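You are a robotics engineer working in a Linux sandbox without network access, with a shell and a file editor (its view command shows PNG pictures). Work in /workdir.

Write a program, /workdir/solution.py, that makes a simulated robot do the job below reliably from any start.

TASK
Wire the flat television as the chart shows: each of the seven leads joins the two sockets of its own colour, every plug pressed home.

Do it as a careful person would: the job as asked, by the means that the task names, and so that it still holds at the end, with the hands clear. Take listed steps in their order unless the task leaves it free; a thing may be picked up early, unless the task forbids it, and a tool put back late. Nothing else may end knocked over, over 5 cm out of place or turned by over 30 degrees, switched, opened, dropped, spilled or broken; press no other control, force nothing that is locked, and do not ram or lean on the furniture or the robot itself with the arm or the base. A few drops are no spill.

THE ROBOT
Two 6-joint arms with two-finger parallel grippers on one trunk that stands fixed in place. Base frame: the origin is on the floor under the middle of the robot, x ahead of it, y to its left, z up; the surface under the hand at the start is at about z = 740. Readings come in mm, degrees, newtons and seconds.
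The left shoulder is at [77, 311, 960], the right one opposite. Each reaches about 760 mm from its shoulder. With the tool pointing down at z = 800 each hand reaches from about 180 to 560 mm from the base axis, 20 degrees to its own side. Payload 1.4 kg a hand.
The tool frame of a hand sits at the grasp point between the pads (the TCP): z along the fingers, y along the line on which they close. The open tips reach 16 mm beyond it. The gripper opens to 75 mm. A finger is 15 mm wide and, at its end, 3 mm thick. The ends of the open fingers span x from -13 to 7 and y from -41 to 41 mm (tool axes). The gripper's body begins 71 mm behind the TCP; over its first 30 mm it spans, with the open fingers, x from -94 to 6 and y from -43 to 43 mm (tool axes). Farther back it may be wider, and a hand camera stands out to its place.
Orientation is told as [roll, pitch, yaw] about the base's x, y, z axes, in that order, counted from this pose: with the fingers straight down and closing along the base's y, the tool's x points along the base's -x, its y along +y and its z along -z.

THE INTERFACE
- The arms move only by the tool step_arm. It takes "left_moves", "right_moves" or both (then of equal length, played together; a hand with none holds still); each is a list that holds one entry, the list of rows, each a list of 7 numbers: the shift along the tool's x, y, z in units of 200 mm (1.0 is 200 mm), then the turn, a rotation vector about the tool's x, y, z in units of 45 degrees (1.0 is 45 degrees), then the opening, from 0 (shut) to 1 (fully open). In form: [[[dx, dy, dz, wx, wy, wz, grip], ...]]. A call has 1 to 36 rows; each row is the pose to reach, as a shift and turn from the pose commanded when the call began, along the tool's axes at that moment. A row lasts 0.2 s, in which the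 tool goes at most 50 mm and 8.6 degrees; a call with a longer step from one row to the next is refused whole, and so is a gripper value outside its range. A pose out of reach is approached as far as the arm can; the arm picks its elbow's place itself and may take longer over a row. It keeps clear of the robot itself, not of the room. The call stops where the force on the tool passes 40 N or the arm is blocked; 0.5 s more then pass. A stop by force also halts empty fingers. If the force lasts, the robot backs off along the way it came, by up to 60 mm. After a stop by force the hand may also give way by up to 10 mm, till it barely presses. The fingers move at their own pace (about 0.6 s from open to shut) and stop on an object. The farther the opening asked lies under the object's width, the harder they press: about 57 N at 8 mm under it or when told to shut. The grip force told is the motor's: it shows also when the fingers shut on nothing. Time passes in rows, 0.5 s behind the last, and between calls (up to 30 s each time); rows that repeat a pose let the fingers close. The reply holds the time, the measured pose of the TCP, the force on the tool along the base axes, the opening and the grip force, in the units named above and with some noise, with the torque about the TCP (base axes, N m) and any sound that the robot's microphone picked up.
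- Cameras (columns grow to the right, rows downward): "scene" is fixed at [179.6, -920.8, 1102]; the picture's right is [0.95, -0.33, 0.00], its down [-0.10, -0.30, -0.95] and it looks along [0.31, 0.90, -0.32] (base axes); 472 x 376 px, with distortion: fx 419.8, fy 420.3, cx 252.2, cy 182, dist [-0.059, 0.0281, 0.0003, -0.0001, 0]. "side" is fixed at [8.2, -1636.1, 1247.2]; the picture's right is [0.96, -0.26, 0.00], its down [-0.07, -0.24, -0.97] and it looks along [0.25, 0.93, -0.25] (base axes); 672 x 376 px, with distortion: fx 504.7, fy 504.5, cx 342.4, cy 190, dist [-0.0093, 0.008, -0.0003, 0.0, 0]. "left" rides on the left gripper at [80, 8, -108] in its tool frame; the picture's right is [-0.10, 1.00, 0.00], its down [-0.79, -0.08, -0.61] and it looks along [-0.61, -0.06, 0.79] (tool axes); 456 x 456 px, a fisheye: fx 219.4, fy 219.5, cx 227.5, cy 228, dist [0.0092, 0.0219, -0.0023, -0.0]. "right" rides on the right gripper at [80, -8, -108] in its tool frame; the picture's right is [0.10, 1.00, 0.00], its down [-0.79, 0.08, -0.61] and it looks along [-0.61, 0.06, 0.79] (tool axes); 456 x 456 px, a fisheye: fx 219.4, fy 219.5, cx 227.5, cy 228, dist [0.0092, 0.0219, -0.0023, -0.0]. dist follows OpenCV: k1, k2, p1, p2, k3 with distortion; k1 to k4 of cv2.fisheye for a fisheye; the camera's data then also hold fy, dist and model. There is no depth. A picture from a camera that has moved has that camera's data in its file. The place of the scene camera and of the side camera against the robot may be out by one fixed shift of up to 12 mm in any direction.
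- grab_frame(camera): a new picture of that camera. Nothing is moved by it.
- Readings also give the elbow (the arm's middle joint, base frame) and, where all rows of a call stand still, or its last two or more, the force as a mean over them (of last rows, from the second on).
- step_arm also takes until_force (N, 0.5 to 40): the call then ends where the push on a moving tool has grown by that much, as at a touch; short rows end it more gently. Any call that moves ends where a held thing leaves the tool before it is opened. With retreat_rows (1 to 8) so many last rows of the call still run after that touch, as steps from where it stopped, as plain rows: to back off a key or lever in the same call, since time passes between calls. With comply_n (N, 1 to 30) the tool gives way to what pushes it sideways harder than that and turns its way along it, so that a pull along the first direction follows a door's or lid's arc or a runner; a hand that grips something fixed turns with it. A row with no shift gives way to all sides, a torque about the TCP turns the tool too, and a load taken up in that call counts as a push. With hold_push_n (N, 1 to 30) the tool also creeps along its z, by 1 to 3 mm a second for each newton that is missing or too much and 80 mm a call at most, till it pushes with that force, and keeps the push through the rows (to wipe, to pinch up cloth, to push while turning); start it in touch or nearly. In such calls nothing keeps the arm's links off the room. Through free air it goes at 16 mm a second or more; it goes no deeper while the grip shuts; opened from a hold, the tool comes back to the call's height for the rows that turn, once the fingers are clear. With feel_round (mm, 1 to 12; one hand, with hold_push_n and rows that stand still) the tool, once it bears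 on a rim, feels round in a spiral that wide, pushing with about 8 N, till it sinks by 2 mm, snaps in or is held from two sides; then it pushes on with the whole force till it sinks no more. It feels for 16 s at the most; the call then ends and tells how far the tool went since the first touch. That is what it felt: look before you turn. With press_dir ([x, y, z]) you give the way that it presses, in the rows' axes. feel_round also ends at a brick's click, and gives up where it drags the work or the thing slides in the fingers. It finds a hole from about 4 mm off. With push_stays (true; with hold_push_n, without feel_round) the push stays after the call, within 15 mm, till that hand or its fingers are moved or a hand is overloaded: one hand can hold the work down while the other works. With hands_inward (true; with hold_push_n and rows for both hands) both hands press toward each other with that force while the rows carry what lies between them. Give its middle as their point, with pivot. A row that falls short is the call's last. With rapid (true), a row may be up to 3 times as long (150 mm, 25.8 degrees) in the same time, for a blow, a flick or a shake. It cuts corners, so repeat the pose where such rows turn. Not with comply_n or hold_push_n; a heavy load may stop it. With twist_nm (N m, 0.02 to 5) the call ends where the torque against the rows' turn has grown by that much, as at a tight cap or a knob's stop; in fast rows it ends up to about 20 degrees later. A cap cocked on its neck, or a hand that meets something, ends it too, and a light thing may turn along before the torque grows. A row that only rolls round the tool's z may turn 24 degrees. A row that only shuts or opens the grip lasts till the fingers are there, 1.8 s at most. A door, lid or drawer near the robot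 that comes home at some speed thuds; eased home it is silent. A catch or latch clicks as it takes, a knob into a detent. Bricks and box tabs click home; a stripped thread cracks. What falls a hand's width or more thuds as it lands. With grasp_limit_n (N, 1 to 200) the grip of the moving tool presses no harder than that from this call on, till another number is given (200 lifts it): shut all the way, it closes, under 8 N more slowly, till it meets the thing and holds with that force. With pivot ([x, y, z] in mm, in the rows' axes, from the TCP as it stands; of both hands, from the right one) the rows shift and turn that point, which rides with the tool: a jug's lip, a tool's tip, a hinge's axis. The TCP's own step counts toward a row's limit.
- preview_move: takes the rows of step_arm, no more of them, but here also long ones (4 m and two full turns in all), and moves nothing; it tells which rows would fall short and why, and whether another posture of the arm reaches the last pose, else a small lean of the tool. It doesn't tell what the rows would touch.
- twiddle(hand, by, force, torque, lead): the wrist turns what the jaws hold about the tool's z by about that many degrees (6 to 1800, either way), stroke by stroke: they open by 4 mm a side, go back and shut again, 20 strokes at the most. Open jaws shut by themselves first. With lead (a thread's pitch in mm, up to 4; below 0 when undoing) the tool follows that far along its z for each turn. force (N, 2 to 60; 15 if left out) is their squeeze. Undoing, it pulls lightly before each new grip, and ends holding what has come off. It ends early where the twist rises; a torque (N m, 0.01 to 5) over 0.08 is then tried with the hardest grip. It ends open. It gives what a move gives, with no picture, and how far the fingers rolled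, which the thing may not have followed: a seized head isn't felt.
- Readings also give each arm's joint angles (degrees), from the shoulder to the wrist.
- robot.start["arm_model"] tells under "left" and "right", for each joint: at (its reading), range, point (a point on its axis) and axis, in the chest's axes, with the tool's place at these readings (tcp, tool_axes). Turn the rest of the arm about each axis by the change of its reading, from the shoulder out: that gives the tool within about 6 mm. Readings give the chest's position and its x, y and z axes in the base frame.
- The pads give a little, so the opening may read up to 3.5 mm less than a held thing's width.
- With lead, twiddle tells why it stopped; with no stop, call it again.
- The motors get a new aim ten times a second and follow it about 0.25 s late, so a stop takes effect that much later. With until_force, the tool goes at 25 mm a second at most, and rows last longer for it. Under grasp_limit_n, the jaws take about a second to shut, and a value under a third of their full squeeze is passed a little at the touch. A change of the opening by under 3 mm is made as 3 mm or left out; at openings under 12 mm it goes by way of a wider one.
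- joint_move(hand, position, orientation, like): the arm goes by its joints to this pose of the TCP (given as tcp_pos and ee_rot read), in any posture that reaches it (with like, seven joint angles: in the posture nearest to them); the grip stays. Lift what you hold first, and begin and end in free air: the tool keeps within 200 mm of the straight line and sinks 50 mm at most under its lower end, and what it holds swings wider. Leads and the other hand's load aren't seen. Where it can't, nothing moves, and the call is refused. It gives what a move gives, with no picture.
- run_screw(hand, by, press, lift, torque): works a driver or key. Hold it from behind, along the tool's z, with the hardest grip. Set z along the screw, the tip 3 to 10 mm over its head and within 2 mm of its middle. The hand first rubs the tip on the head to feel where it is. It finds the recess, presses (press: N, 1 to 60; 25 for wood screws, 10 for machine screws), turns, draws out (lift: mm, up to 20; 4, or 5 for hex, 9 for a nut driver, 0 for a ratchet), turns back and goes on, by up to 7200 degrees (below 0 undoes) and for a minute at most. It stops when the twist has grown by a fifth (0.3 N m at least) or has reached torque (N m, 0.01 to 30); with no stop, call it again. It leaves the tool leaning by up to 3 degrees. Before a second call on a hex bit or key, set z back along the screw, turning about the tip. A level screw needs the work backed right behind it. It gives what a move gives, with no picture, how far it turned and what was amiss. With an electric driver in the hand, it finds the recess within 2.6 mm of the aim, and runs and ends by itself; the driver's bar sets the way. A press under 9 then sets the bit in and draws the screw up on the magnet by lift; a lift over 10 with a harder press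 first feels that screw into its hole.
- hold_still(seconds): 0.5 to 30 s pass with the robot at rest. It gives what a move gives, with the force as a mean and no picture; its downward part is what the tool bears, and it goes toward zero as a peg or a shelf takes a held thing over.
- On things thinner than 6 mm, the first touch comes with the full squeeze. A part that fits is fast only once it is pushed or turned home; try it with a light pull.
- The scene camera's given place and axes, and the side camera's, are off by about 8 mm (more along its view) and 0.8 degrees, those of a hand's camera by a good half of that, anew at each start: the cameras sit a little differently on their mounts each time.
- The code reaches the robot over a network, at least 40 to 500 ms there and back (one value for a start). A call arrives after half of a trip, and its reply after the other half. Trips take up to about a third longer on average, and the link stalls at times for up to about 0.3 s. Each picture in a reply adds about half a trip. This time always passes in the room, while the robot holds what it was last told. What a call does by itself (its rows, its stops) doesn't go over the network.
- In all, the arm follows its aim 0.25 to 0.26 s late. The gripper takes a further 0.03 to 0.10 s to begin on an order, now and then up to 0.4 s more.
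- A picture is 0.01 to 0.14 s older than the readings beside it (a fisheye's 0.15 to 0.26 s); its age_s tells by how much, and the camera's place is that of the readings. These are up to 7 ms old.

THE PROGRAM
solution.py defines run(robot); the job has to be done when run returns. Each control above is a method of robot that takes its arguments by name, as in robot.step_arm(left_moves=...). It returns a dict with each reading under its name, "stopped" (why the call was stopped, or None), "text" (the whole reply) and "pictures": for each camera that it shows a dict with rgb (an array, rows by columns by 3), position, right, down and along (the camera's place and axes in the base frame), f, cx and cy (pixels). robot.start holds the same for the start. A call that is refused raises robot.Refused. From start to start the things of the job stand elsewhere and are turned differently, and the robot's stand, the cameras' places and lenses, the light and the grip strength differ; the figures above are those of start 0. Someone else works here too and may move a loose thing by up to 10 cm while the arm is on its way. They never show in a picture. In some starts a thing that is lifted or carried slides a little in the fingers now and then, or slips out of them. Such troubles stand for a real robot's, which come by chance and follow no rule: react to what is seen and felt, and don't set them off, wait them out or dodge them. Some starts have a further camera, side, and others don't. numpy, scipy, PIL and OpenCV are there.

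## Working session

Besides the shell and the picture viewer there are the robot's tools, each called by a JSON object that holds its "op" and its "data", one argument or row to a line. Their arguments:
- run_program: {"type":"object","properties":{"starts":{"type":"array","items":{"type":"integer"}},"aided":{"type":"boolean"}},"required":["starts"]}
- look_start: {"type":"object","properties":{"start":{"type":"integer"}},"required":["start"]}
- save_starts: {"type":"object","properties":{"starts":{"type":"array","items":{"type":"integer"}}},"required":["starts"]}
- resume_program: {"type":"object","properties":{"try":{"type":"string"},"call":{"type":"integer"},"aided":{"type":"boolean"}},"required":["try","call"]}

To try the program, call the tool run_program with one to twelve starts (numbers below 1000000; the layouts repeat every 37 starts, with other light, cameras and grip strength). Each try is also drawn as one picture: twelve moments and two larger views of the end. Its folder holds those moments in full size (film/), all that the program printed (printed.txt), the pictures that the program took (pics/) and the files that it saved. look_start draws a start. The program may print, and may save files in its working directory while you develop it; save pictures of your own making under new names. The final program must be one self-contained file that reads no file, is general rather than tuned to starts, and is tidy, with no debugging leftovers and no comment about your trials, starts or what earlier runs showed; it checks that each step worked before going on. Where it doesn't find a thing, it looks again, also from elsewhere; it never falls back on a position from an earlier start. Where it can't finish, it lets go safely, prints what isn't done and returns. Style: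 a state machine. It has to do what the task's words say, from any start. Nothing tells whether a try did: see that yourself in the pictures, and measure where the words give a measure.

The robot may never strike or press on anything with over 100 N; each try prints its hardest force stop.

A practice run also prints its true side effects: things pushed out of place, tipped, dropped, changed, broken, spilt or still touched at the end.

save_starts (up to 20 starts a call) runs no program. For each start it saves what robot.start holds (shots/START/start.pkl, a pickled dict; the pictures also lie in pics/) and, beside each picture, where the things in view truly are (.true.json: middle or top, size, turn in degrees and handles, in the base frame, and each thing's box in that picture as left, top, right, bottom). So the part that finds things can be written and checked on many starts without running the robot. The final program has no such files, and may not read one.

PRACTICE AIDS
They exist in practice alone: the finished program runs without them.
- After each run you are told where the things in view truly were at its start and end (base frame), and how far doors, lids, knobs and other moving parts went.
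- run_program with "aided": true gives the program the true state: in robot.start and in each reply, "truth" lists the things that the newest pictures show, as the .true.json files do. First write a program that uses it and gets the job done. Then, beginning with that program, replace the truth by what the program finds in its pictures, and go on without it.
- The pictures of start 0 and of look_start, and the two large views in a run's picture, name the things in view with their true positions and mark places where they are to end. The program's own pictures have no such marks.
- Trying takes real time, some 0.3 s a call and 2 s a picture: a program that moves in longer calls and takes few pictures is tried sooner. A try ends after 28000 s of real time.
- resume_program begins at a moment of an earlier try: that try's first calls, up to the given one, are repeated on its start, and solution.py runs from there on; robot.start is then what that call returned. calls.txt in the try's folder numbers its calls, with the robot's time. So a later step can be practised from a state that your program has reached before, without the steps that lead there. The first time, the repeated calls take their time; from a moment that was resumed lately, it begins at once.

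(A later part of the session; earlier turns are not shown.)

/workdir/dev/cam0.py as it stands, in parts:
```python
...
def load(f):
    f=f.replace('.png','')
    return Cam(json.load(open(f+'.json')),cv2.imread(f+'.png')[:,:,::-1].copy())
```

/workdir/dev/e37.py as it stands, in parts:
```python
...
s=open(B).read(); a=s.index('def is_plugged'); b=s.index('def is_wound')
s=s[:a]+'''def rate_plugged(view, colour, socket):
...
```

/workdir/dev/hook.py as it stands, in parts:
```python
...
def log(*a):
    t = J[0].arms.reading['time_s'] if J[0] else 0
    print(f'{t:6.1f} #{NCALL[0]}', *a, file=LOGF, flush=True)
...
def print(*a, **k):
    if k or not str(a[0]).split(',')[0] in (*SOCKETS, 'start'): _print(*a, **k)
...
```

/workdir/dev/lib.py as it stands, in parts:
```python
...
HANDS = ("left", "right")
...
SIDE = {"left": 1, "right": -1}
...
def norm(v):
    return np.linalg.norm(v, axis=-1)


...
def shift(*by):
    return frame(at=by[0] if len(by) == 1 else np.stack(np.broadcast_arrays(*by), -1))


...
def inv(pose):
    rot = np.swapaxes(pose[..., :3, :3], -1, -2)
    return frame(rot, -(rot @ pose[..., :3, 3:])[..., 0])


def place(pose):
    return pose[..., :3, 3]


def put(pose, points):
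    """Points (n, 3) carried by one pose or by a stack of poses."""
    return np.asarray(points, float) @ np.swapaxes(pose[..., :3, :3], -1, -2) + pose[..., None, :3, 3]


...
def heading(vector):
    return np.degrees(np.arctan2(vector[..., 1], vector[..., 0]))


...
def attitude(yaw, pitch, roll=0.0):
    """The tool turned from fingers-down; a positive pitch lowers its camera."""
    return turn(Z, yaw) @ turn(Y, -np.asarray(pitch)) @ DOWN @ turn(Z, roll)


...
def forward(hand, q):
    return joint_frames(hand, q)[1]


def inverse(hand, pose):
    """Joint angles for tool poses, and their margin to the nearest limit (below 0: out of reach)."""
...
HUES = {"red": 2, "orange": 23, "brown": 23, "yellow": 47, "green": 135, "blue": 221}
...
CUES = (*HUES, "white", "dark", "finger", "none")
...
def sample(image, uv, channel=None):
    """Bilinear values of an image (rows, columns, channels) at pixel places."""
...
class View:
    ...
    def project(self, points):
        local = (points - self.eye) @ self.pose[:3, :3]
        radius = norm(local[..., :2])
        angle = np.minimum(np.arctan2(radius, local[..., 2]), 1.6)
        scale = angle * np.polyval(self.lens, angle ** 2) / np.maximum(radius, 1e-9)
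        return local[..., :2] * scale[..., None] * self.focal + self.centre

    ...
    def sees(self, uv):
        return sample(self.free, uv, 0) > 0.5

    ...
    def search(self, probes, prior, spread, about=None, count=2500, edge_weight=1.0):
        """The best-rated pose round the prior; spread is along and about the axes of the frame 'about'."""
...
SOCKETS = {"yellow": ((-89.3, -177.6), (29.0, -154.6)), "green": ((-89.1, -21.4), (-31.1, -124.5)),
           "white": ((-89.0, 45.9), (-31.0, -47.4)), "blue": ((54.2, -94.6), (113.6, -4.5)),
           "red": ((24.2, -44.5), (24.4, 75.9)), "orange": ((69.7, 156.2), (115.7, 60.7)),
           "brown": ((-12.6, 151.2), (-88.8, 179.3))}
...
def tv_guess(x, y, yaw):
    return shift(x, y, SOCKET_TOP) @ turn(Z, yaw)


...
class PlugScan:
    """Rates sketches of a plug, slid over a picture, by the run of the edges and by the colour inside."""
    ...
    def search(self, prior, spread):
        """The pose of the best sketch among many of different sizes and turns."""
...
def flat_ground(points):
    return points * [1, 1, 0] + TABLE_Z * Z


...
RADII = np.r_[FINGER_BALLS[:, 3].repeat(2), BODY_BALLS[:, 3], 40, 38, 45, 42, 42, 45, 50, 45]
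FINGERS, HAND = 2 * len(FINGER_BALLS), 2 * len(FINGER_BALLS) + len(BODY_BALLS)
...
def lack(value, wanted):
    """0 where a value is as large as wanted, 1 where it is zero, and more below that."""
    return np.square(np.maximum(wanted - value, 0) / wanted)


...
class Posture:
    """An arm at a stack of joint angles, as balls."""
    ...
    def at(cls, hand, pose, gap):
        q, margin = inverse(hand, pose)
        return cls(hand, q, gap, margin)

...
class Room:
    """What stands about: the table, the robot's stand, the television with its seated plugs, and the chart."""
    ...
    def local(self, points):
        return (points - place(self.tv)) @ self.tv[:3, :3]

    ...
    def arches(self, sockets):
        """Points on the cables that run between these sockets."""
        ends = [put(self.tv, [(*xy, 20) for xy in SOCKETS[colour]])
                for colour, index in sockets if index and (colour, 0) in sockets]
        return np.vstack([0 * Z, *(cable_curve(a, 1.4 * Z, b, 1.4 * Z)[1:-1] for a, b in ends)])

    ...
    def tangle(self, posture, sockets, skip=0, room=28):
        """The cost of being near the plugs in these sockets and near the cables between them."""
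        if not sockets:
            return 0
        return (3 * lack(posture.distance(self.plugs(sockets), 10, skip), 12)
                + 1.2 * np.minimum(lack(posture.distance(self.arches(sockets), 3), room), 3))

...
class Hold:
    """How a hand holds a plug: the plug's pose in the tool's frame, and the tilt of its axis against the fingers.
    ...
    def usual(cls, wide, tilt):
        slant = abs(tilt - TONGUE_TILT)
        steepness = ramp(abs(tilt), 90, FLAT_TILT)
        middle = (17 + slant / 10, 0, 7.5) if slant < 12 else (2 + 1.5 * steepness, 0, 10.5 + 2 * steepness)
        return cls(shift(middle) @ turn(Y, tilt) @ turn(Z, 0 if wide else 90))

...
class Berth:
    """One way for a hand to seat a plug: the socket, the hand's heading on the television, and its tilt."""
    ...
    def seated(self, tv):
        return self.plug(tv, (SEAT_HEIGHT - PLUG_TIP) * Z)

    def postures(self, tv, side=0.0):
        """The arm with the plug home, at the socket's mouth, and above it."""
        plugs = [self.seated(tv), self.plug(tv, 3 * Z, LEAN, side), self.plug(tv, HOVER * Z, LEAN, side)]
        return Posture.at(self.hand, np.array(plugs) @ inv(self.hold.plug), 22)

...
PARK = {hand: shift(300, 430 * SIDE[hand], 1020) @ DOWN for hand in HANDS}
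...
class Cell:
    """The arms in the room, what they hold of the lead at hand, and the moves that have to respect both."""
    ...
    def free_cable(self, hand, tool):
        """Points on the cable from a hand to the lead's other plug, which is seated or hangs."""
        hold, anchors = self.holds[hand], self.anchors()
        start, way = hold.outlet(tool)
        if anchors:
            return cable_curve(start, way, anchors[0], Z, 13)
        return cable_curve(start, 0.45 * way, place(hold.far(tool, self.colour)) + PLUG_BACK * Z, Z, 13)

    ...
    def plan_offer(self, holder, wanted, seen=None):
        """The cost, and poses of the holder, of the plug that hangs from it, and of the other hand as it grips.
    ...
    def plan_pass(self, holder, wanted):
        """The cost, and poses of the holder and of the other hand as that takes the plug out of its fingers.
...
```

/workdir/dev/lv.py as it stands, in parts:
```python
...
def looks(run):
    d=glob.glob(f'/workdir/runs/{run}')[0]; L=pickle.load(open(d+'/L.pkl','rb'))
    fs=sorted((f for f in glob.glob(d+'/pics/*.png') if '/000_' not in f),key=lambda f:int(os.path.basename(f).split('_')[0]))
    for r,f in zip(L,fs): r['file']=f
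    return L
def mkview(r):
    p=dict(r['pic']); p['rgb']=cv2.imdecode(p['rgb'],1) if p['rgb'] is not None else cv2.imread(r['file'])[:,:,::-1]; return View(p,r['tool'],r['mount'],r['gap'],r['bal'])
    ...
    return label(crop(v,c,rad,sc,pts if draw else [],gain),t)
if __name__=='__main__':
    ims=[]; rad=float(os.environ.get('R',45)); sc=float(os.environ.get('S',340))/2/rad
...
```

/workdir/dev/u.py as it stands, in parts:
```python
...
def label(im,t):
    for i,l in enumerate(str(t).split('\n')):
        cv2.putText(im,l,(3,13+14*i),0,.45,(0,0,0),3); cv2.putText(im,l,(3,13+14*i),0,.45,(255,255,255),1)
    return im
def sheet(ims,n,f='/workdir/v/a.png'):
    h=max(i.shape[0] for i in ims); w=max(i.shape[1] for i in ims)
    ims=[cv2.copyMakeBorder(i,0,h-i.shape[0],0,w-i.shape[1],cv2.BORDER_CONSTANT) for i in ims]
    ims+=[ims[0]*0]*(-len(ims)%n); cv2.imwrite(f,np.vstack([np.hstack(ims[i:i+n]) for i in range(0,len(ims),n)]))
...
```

```bash
cd /workdir && cat dev/u.py | head -20; cat > dev/t_col.py <<'E'
from lv import *
import multiprocessing as mp
def work(d):
    out=[]
    try: L=looks(os.path.basename(d))
    except Exception as e: return out
    for i,r in enumerate(L):
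        if r['state']!='fetch' or 'file' not in r: continue
        P=[f for f in r['fits'] if f[0]=='plug']
        if not P: continue
        f=max(P,key=lambda f:f[5]) if r['gap']>20 else P[0]
        if f[5]<0.4: continue
        v=mkview(r); uv=v.project(put(f[4],PlugScan.INSIDE)); s=v.sees(uv)
        if s.sum()<4: continue
        out.append((os.path.basename(d),r['n'],r['colour'],r['gap'],f[5],np.median(sample(v.rgb,uv[s]),0),sample(v.cues,uv[s]).mean(0)))
    return out
if __name__=='__main__':
    ds=sorted(glob.glob('/workdir/runs/03[4-6]_*')+glob.glob('/workdir/runs/04[023]_*'))
    R=sum(mp.Pool(8).map(work,ds),[]); pickle.dump(R,open('/workdir/dev/col.pkl','wb')); print(len(R))
E
cd dev && time python t_col.py; nproc; python - <<'E'
from u import *
R=pickle.load(open('col.pkl','rb'))
np.set_printoptions(precision=2,suppress=True,linewidth=160)
for held in (0,1):
  for c in SOCKETS:
    A=[r for r in R if r[2]==c and (r[3]<20)==held]
    rgb=np.array([r[5] for r in A],np.float32); h,s,v=cv2.cvtColor(rgb[None],cv2.COLOR_RGB2HSV)[0].T; st=s*v/(v+.08); h=(h+30)%360-30
    own=np.array([r[6][CUES.index(c)] for r in A]); oth=np.array([max(r[6][i] for i,n in enumerate(HUES) if HUES[n]!=HUES.get(c)) for r in A])
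    p=[0,1,5,50,95,99,100]
    print(held,c,len(A),'hue',np.percentile(h,p).round(),'str',np.percentile(st,p),'\n      own',np.percentile(own,p[:4]),'oth',np.percentile(oth,p[3:]),'val',np.percentile(v,p))
E
```

```text
import sys,pickle,json,glob,os,time; sys.path.insert(0,'/workdir/dev')
from lib import *
np.set_printoptions(precision=2,suppress=True,linewidth=220)
def tool_of(r,h): return frame(Rotation.from_euler('xyz',r[h+'_ee_rot'],degrees=True).as_matrix(),r[h+'_tcp_pos'])@DOWN
def cam_of(p):
    u,_,v=np.linalg.svd(np.array([p['right'],p['down'],p['along']],float).T); return frame(u@v,p['position'])
def start(s): return pickle.load(open(f'/workdir/shots/{s}/start.pkl','rb'))
def nominal(h):
    s=SIDE[h]; u,_,v=np.linalg.svd(np.array([[-.0975*s,.995,0],[-.787,-.077*s,-.612],[-.609,-.06*s,.791]]).T); return frame(u@v,[80,8*s,-108])
def crop(v,c,r,sc,pts=(),gain=150):
    M=np.array([[sc,0,-(c[0]-r)*sc],[0,sc,-(c[1]-r)*sc]],float); im=cv2.warpAffine(v.rgb,M,(int(2*r*sc),)*2,flags=cv2.INTER_CUBIC)
    im=np.clip(im*gain,0,255).astype(np.uint8)[:,:,::-1].copy()
    for uv,col in pts:
        for p in np.atleast_2d(uv)@M[:,:2].T+M[:,2]: cv2.circle(im,(int(p[0]*16),int(p[1]*16)),14,col,-1,cv2.LINE_AA,4)
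    return im
def label(im,t):
    for i,l in enumerate(str(t).split('\n')):
        cv2.putText(im,l,(3,13+14*i),0,.45,(0,0,0),3); cv2.putText(im,l,(3,13+14*i),0,.45,(255,255,255),1)
    return im
def sheet(ims,n,f='/workdir/v/a.png'):
2591
2
0 yellow 270 hue [45. 46. 47. 49. 53. 54. 56.] str [0.55 0.56 0.59 0.69 0.76 0.76 0.77] 
      own [0.82 0.83 0.85 0.94] oth [0.02 0.04 0.05 0.06] val [0.43 0.44 0.52 0.99 1.31 1.43 1.5 ]
0 green 368 hue [117. 124. 129. 135. 138. 139. 140.] str [0.21 0.35 0.41 0.51 0.58 0.6  0.61] 
      own [0.25 0.56 0.75 0.93] oth [0.   0.   0.   0.03] val [0.24 0.26 0.33 0.68 0.9  0.96 1.04]
0 white 343 hue [ 44.  50.  56.  77. 196. 201. 204.] str [0.02 0.02 0.03 0.04 0.1  0.11 0.12] 
      own [0.03 0.1  0.18 0.53] oth [0.   0.   0.   0.03] val [0.34 0.42 0.5  0.94 1.31 1.52 1.62]
0 blue 333 hue [ 23.  32. 219. 220. 223. 223. 224.] str [0.44 0.45 0.47 0.61 0.67 0.72 0.78] 
      own [0.   0.   0.83 0.98] oth [0.   0.   0.99 1.  ] val [0.31 0.34 0.4  0.85 1.13 1.32 1.4 ]
0 red 272 hue [-0.  0.  1.  2.  3. 10. 24.] str [0.36 0.38 0.41 0.59 0.67 0.68 0.69] 
      own [0.04 0.5  0.83 0.93] oth [0.11 0.14 0.35 0.86] val [0.38 0.41 0.49 0.83 1.1  1.18 1.22]
0 orange 272 hue [20. 22. 23. 25. 27. 29. 32.] str [0.54 0.56 0.64 0.71 0.78 0.79 0.81] 
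      own [0.61 0.77 0.87 0.93] oth [0.06 0.08 0.1  0.14] val [0.4  0.43 0.52 0.92 1.34 1.39 1.44]
0 brown 299 hue [18. 19. 20. 23. 25. 26. 27.] str [0.25 0.28 0.3  0.44 0.49 0.5  0.51] 
      own [0.65 0.73 0.8  0.96] oth [0.07 0.1  0.11 0.36] val [0.22 0.25 0.31 0.55 0.74 0.8  0.89]
1 yellow 61 hue [44. 45. 47. 49. 51. 52. 52.] str [0.49 0.52 0.59 0.73 0.76 0.78 0.78] 
      own [0.82 0.83 0.84 0.94] oth [0.03 0.06 0.06 0.07] val [0.33 0.34 0.37 0.73 1.21 1.29 1.3 ]
1 green 67 hue [126. 126. 128. 135. 141. 144. 144.] str [0.13 0.27 0.35 0.53 0.6  0.63 0.63] 
      own [0.15 0.4  0.61 0.87] oth [0.   0.   0.02 0.07] val [0.21 0.21 0.23 0.55 0.88 1.   1.05]
1 white 56 hue [ -3.  27.  56.  85. 149. 168. 173.] str [0.01 0.02 0.02 0.03 0.06 0.08 0.08] 
      own [0.13 0.13 0.15 0.33] oth [0. 0. 0. 0.] val [0.48 0.48 0.51 0.71 1.09 1.12 1.13]
1 blue 65 hue [ 23.  40. 218. 221. 224. 227. 227.] str [0.29 0.33 0.48 0.64 0.69 0.71 0.73] 
      own [0.   0.   0.52 0.95] oth [0.   0.   0.99 1.  ] val [0.24 0.28 0.35 0.67 1.08 1.15 1.15]
1 red 62 hue [-2. -1. -0.  2.  4. 11. 23.] str [0.41 0.42 0.43 0.63 0.69 0.7  0.71] 
      own [0.04 0.52 0.88 0.93] oth [0.1  0.14 0.4  0.8 ] val [0.27 0.29 0.36 0.52 0.9  0.96 0.99]
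1 orange 60 hue [22. 23. 23. 25. 27. 28. 28.] str [0.66 0.67 0.7  0.74 0.77 0.78 0.8 ] 
      own [0.83 0.83 0.87 0.92] oth [0.06 0.08 0.09 0.09] val [0.32 0.34 0.4  0.78 0.95 0.99 1.02]
1 brown 63 hue [18. 20. 21. 23. 26. 27. 28.] str [0.31 0.32 0.35 0.47 0.52 0.53 0.53] 
      own [0.69 0.71 0.75 0.97] oth [0.07 0.09 0.11 0.11] val [0.21 0.21 0.24 0.4  0.58 0.69 0.71]
real	0m40.092s
user	1m9.507s
sys	0m8.305s
```

```bash
cd /workdir/dev && python - <<'E'
from u import *
R=pickle.load(open('col.pkl','rb'))
for r in R:
    h,s,v=cv2.cvtColor(np.float32(r[5])[None,None],cv2.COLOR_RGB2HSV)[0,0]; st=s*v/(v+.08); c=r[2]
    near=min(HUES,key=lambda n:abs((h-HUES[n]+180)%360-180))
    if c!='white' and (HUES[near]!=HUES[c] or st<.25): print(r[:5],round(h),round(st,2))
E
cat > t_edge.py <<'E'
from lv import *
ims=[];seen=set()
for d in sorted(glob.glob('/workdir/runs/03[4-6]_*')+glob.glob('/workdir/runs/04[023]_*')):
    s=int(d.split('start')[1])%37
    if s in seen: continue
    L=looks(os.path.basename(d)); S=[r for r in L if r['state']=='survey']
    if len(S)<14: continue
    seen.add(s); tv=[r for r in L if r['state']!='survey'][0]['tv']
    g=np.stack(np.meshgrid(np.arange(100,-400,-2.),np.arange(300,-300,-2.),0,indexing='ij'),-1)[:,:,0]; P=flat_ground(put(tv,g.reshape(-1,3))).reshape(g.shape)
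    v=mkview(S[2]); im=np.clip(sample(v.rgb,v.project(P))*150,0,255).astype(np.uint8)[:,:,::-1].copy()
    for x in (-150,-200,-250,-300): im[(100-x)//2,::6]=(0,0,255)
    im[np.abs(P[...,0]-170)<1]=(255,255,0)
    ims.append((s,label(im,f'{s} x{place(tv)[0]:.0f} y{place(tv)[1]:.0f} yaw{heading(tv[:3,0]):.0f}')))
sheet([i for _,i in sorted(ims,key=lambda a:a[0])],6)
E
python t_edge.py
```

```text
('043_start1', 612, 'blue', 25.8, np.float32(0.5169412)) 23 0.63
('043_start1', 614, 'blue', 25.8, np.float32(0.5881377)) 23 0.64
('043_start1', 616, 'blue', 25.8, np.float32(0.565349)) 23 0.61
('043_start1', 618, 'blue', 25.8, np.float32(0.48030537)) 23 0.63
('043_start1', 622, 'blue', 12.0, 0.8823529411764706) 23 0.66
('043_start5', 201, 'green', 25.8, np.float32(0.6132907)) 131 0.21
('043_start5', 209, 'green', 15.0, 0.6666666666666666) 144 0.13
('043_start9', 788, 'red', 25.9, np.float32(0.492455)) 23 0.43
('043_start9', 790, 'red', 25.9, np.float32(0.52147496)) 24 0.47
('043_start9', 792, 'red', 25.9, np.float32(0.44107926)) 24 0.43
('043_start9', 798, 'red', 12.1, 0.7014925373134329) 23 0.42
('043_start9', 1749, 'blue', 26.3, np.float32(0.5594409)) 49 0.73
('043_start9', 1751, 'blue', 26.3, np.float32(0.60435593)) 50 0.76
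('043_start9', 1753, 'blue', 26.3, np.float32(0.6586424)) 50 0.77
('043_start9', 1755, 'blue', 26.3, np.float32(0.53404236)) 50 0.78
('043_start9', 1759, 'blue', 11.2, 0.5344827586206896) 50 0.73
```

View /workdir/v/a.png

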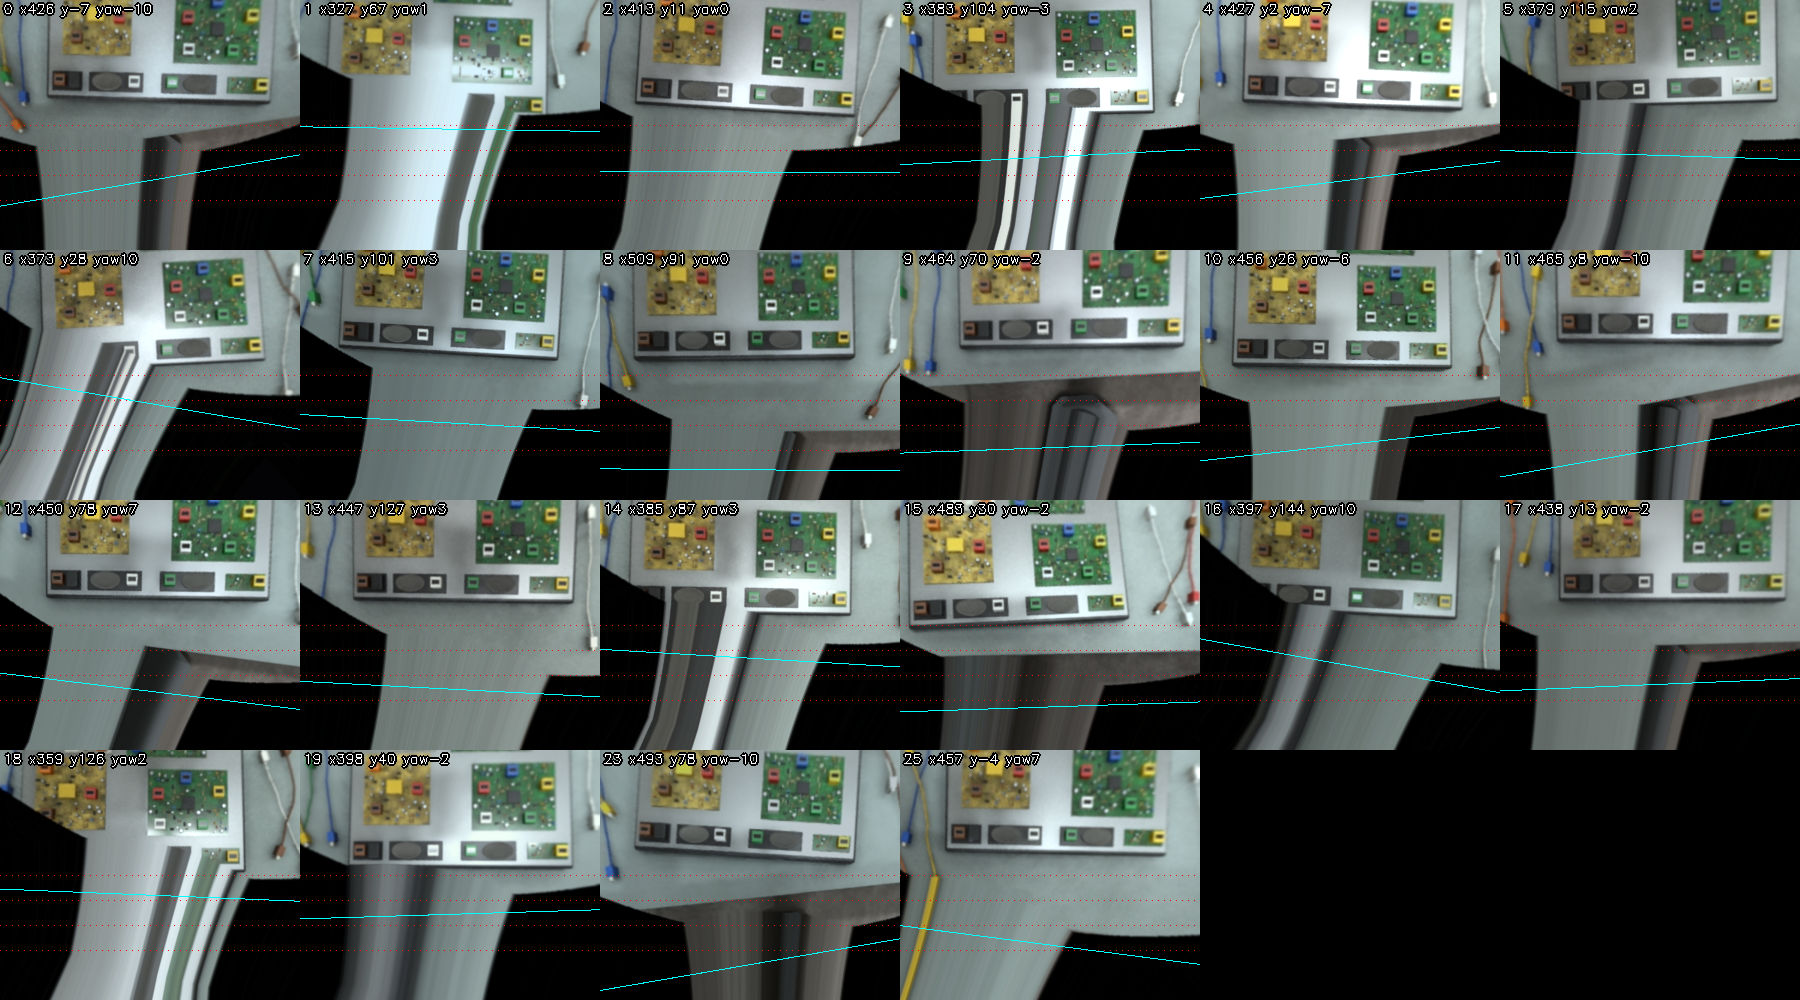

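```bash
cd /workdir/dev && cat > t_edge2.py <<'E'
from u import *
import lib
class FA:
    def __init__(s,q): s.q=q; s.opening={h:26 for h in HANDS}
    def joints(s,h): return s.q[h]
    def tool(s,h): return forward(h,s.q[h])
def cell(tv,h,hold):
    c=Cell.__new__(Cell); c.room=Room(); c.room.tv=tv; c.colour='blue'; c.holds={h:hold}
    c.arms=FA({k:inverse(k,shift(400,330*SIDE[k],1040)@attitude(0,10) if k==h else PARK[k])[0] for k in HANDS}); return c
for tvx in (430,490):
  tv=tv_guess(tvx,60,0)
  for h in HANDS:
    for kind,hold,want in (('TH',Hold.usual(False,76),Hold.usual(False,52)),('TH',Hold.usual(False,56),Hold.usual(True,52)),('TH',Hold.usual(True,-90),Hold.usual(False,52)),('TO',Hold.usual(False,87),Hold.usual(True,-90)),('TO',Hold.usual(True,-90),Hold.usual(False,52))):
        out=[]
        for edge in (170,tvx-200):
            c=cell(tv,h,hold); lib.TABLE_EDGE=edge
            r=c.plan_offer(h,want) if kind=='TH' else c.plan_pass(h,want)
            cab=c.free_cable(h,r[1]); m=cab[:,0].min()
            out.append(f'{r[0]-0.6*lack(m-edge,150):.2f} x {cab[0,0]:.0f}/{cab[-1,0]:.0f} z {cab[-1,2]:.0f}')
        print(tvx,h[0],kind,round(hold.tilt),want.wide,*out,sep=' | ')
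E
python t_edge2.py
cat > t_arch.py <<'E'
from lv import *
import re
rows=[]
for d in sorted(glob.glob('/workdir/runs/03[4-9]_*')+glob.glob('/workdir/runs/04[023]_*')):
    try: L=pickle.load(open(d+'/L.pkl','rb')); T=open(d+'/log.txt',errors='ignore').read().split('\n')
    except: continue
    room=Room(); 
    if not [r for r in L if r['state']!='survey']: continue
    room.tv=[r for r in L if r['state']!='survey'][0]['tv']
    for i,l in enumerate(T):
        m=re.search(r"#(\d+) RELEASE (\w+) \w+ +\('(\w+)', \('(\w+)', (\d)\), (-?\d+), (\w+)\)",l)
        if not m: continue
        b=Berth(m[3],m[4],int(m[5]),int(m[6]),40 if m[7]=='True' else 52); P=b.postures(room.tv)
        best=(999,None)
        for c in SOCKETS:
            if c!=m[4] and room.seated>={(c,0),(c,1)}:
                A=room.arches({(c,0),(c,1)})[1:]; cam=P.balls[0,FINGERS+7:HAND]
                dist=(norm(cam[:,None]-A)-RADII[FINGERS+7:HAND,None]).min(); flat=norm((cam[:,None]-A)[...,:2]).min()
                if flat<best[0]: best=(flat,dist,c,room.local(cam[-1]).round(),float(room.tangle(P,room.seated).max()))
        pop=any('pop' in x for x in T[max(i-12,0):i+7] if 'TEXT' in x)
        rows.append((best,os.path.basename(d),m[1],b.name,pop)); room.seated.add(b.key)
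print(len(rows))
for r in sorted(rows,key=lambda r:r[0][0])[:40]: print(round(r[0][0]),round(r[0][1]),r[0][2:4],round(r[0][4],2),*r[1:])
print('pops',[(round(r[0][0]),r[1:4]) for r in rows if r[4]])
E
python t_arch.py
```

```text
430 | l | TH | 76 | False | 0.33 x 346/326 z 901 | 0.39 x 404/368 z 876
430 | l | TH | 56 | True | 0.43 x 334/318 z 887 | 0.45 x 382/345 z 899
430 | l | TH | -90 | False | 0.48 x 370/355 z 896 | 0.48 x 394/377 z 873
430 | l | TO | 87 | True | 0.20 x 317/353 z 872 | 0.20 x 355/390 z 868
430 | l | TO | -90 | False | 0.12 x 328/298 z 889 | 0.28 x 368/338 z 865
430 | r | TH | 76 | False | 0.33 x 374/338 z 898 | 0.36 x 389/352 z 893
430 | r | TH | 56 | True | 0.41 x 348/313 z 900 | 0.41 x 386/349 z 894
430 | r | TH | -90 | False | 0.43 x 464/429 z 900 | 0.43 x 404/385 z 904
430 | r | TO | 87 | True | 0.17 x 331/368 z 876 | 0.20 x 345/379 z 868
430 | r | TO | -90 | False | 0.17 x 326/292 z 877 | 0.31 x 392/378 z 881
490 | l | TH | 76 | False | 0.32 x 361/337 z 904 | 0.48 x 422/396 z 935
490 | l | TH | 56 | True | 0.39 x 362/326 z 901 | 0.48 x 449/411 z 864
490 | l | TH | -90 | False | 0.45 x 379/357 z 886 | 0.60 x 466/438 z 869
490 | l | TO | 87 | True | 0.13 x 301/337 z 868 | 0.29 x 382/423 z 882
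490 | l | TO | -90 | False | 0.11 x 328/297 z 851 | 0.35 x 449/437 z 864
490 | r | TH | 76 | False | 0.31 x 324/305 z 891 | 0.42 x 422/386 z 876
490 | r | TH | 56 | True | 0.38 x 344/308 z 895 | 0.45 x 414/377 z 884
490 | r | TH | -90 | False | 0.41 x 352/328 z 890 | 0.47 x 437/413 z 880
490 | r | TO | 87 | True | 0.14 x 279/314 z 856 | 0.20 x 366/403 z 881
490 | r | TO | -90 | False | 0.15 x 325/293 z 845 | 0.39 x 443/433 z 858
843
4 13 ('yellow', array([  24., -206.,   26.])) 0.51 043_start9 874 ('right', ('red', 0), 90, False) False
4 5 ('yellow', array([ -31., -202.,   60.])) 4.56 043_start5 1265 ('left', ('white', 1), 90, True) False
15 20 ('green', array([ -89., -109.,   60.])) 0.25 036_start54 1256 ('right', ('white', 0), 90, True) False
20 27 ('blue', array([116., -94.,  60.])) 0.08 043_start5 1124 ('left', ('orange', 1), 90, True) False
23 17 ('green', array([ -89., -116.,   26.])) 0.83 036_start40 1055 ('right', ('white', 0), 90, False) False
33 40 ('white', array([-89., -16.,  26.])) 0.18 034_start0 1220 ('left', ('yellow', 0), -90, False) False
33 40 ('white', array([-89., -16.,  26.])) 0.18 043_start5 775 ('left', ('yellow', 0), -90, False) True
34 37 ('white', array([-137.,   76.,   26.])) 0.08 042_start4 548 ('left', ('red', 1), 0, False) False
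34 37 ('white', array([-137.,   76.,   26.])) 0.08 036_start52 557 ('left', ('red', 1), 0, False) False
34 37 ('white', array([-137.,   76.,   26.])) 0.08 035_start47 676 ('left', ('red', 1), 0, False) False
34 37 ('white', array([-137.,   76.,   26.])) 0.08 036_start83 668 ('left', ('red', 1), 0, False) False
34 37 ('white', array([-137.,   76.,   26.])) 0.08 040_start85 737 ('left', ('red', 1), 0, False) False
34 37 ('white', array([-137.,   76.,   26.])) 0.08 036_start48 726 ('left', ('red', 1), 0, False) False
34 37 ('white', array([-137.,   76.,   26.])) 0.08 040_start82 688 ('left', ('red', 1), 0, False) False
34 37 ('white', array([-137.,   76.,   26.])) 0.08 036_start45 860 ('left', ('red', 1), 0, False) False
34 37 ('white', array([-137.,   76.,   26.])) 0.08 034_start17 688 ('right', ('red', 1), 0, False) False
34 37 ('white', array([-137.,   76.,   26.])) 0.08 040_start91 711 ('right', ('red', 1), 0, False) False
34 37 ('white', array([-137.,   76.,   26.])) 0.08 040_start54 627 ('right', ('red', 1), 0, False) False
35 23 ('white', array([-13., -10.,  26.])) 0.61 040_start93 687 ('right', ('brown', 0), 90, False) False
35 23 ('white', array([-13., -10.,  26.])) 0.61 036_start56 856 ('right', ('brown', 0), 90, False) False
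35 23 ('white', array([-13., -10.,  26.])) 0.61 035_start41 873 ('right', ('brown', 0), 90, False) False
35 23 ('white', array([-13., -10.,  26.])) 0.61 040_start78 795 ('right', ('brown', 0), 90, False) False
35 23 ('white', array([-13., -10.,  26.])) 0.61 042_start4 867 ('right', ('brown', 0), 90, False) False
35 23 ('white', array([-13., -10.,  26.])) 0.15 034_start0 833 ('right', ('brown', 0), 90, False) False
35 23 ('white', array([-13., -10.,  26.])) 0.61 035_start43 725 ('right', ('brown', 0), 90, False) False
35 23 ('white', array([-13., -10.,  26.])) 0.61 040_start80 620 ('right', ('brown', 0), 90, False) False
37 20 ('brown', array([-89., 140.,  26.])) 0.48 042_start1 1281 ('left', ('green', 0), -90, False) False
37 25 ('blue', array([70., -5., 26.])) 0.2 043_start5 1089 ('left', ('orange', 0), 90, False) False
41 33 ('yellow', array([ -49., -258.,   25.])) 11.16 043_start5 1640 ('left', ('green', 1), 90, False) False
41 23 ('brown', array([-31., 114.,  26.])) 0.74 036_start40 1123 ('left', ('white', 1), -90, False) False
41 23 ('brown', array([-31., 114.,  26.])) 4.13 036_start54 971 ('left', ('white', 1), -90, False) False
41 23 ('brown', array([-31., 114.,  26.])) 4.13 036_start54 1164 ('left', ('white', 1), -90, False) False
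42 50 ('green', array([ -31., -209.,   26.])) 2.23 034_start19 380 ('right', ('white', 1), 90, False) True
44 28 ('green', array([-89.,  18.,  26.])) 0.32 043_start11 1238 ('right', ('brown', 1), 90, False) False
51 59 ('white', array([-89., 140.,  26.])) 5.05 043_start9 1677 ('left', ('green', 0), -90, False) False
51 59 ('white', array([-89., 140.,  26.])) 1.93 034_start9 654 ('left', ('green', 0), -90, False) False
55 47 ('red', array([-31.,  37.,  26.])) 0.22 042_start1 1244 ('left', ('green', 1), -90, False) False
58 61 ('white', array([-107.,  -95.,   26.])) 0.08 034_start0 1126 ('left', ('blue', 0), 0, False) False
58 41 ('orange', array([ 24., 117.,  26.])) 0.07 035_start46 803 ('left', ('red', 0), -90, False) False
58 41 ('orange', array([ 24., 117.,  26.])) 0.07 036_start83 636 ('left', ('red', 0), -90, False) False
pops [(42, ('034_start19', '380', ('right', ('white', 1), 90, False))), (181, ('034_start3', '799', ('right', ('yellow', 0), 90, False))), (58, ('036_start45', '806', ('left', ('red', 0), -90, False))), (33, ('043_start5', '775', ('left', ('yellow', 0), -90, False)))]
```

```bash
cd /workdir/dev && cat > t_arch2.py <<'E'
from lv import *
import re
rows={}
for d in sorted(glob.glob('/workdir/runs/03[0-9]_*')+glob.glob('/workdir/runs/04[023]_*')):
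    try: L=pickle.load(open(d+'/L.pkl','rb')); T=open(d+'/log.txt',errors='ignore').read().split('\n')
    except: continue
    room=Room(); 
    if not [r for r in L if r['state']!='survey']: continue
    room.tv=[r for r in L if r['state']!='survey'][0]['tv']
    for i,l in enumerate(T):
        if ' UNPLUG ' in l: 
            c=l.split()[3]; room.seated-={(c,0),(c,1)}
        m=re.search(r"#(\d+) RELEASE (\w+) \w+ +\('(\w+)', \('(\w+)', (\d)\), (-?\d+), (\w+)\)",l)
        if not m: continue
        b=Berth(m[3],m[4],int(m[5]),int(m[6]),40 if m[7]=='True' else 52); P=b.postures(room.tv)
        W=Posture.at(b.hand,(b.seated(room.tv)@inv(b.hold.plug)@shift(0,0,-45))[None],26)
        pop=any('pop' in x for x in T[max(i-2,0):i+7] if 'TEXT' in x)
        for c in SOCKETS:
            S={(c,0),(c,1)}
            if c!=m[4] and room.seated>=S:
                a,w=float(room.tangle(P,S).max()),float(room.tangle(W,S).max())
                if max(a,w)>.1: rows.setdefault((m[4],m[5],m[6],m[7],c,round(a,1),round(w,1)),[]).append(os.path.basename(d).replace('start','')+'!'*pop)
        room.seated.add(b.key)
for k,v in sorted(rows.items(),key=lambda kv:-kv[0][-1]): print(*k,len(v),[x for x in v if '!' in x] or v[:3])
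E
python t_arch2.py | head -50; cd ..; R=228 S=400 N=4 python dev/lv.py 043_11:856-866,1243-1257,1272-1290
```

```text
brown 1 90 False green 0.3 5.9 1 ['043_11']
green 0 -90 False brown 0.5 5.7 1 ['042_1']
white 1 -90 False brown 0.1 3.9 3 ['036_40', '036_54', '036_54']
brown 0 90 False white 0.2 2.5 10 ['030_6', '032_4', '034_0']
yellow 0 -90 False white 0.2 1.8 2 ['043_5!']
white 1 90 False green 2.2 1.7 1 ['034_19!']
green 0 -90 False white 1.9 1.7 2 ['034_9', '043_9']
green 1 90 False yellow 2.7 1.5 1 ['043_5']
white 0 90 False yellow 0.0 1.2 2 ['036_40', '043_5']
white 0 90 False green 0.8 1.1 1 ['036_40']
orange 0 90 False blue 0.1 0.7 1 ['043_5']
brown 0 90 False red 0.6 0.6 9 ['030_2', '030_6', '035_41']
white 1 -90 False red 0.6 0.4 3 ['036_40', '036_54', '036_54']
red 0 90 False yellow 0.5 0.4 1 ['043_9']
orange 0 90 False red 0.2 0.3 1 ['043_5']
red 0 -90 False brown 0.0 0.2 1 ['032_4']
red 1 0 False white 0.1 0.2 12 ['032_4', '034_17', '035_47']
red 1 -90 False orange 0.5 0.2 6 ['034_11', '034_9', '035_46']
green 0 90 False white 0.9 0.0 16 ['030_10', '030_6', '031_14']
white 1 -90 False green 0.7 0.0 55 ['030_12', '030_2', '030_4']
red 0 90 False green 0.1 0.0 34 ['030_12', '030_2', '031_3']
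green 0 0 False white 0.6 0.0 3 ['034_8', '042_23', '043_5']
white 0 90 True green 0.3 0.0 1 ['036_54']
green 1 -90 False yellow 0.2 0.0 1 ['042_1']
white 1 90 True yellow 1.0 0.0 1 ['043_5']
```

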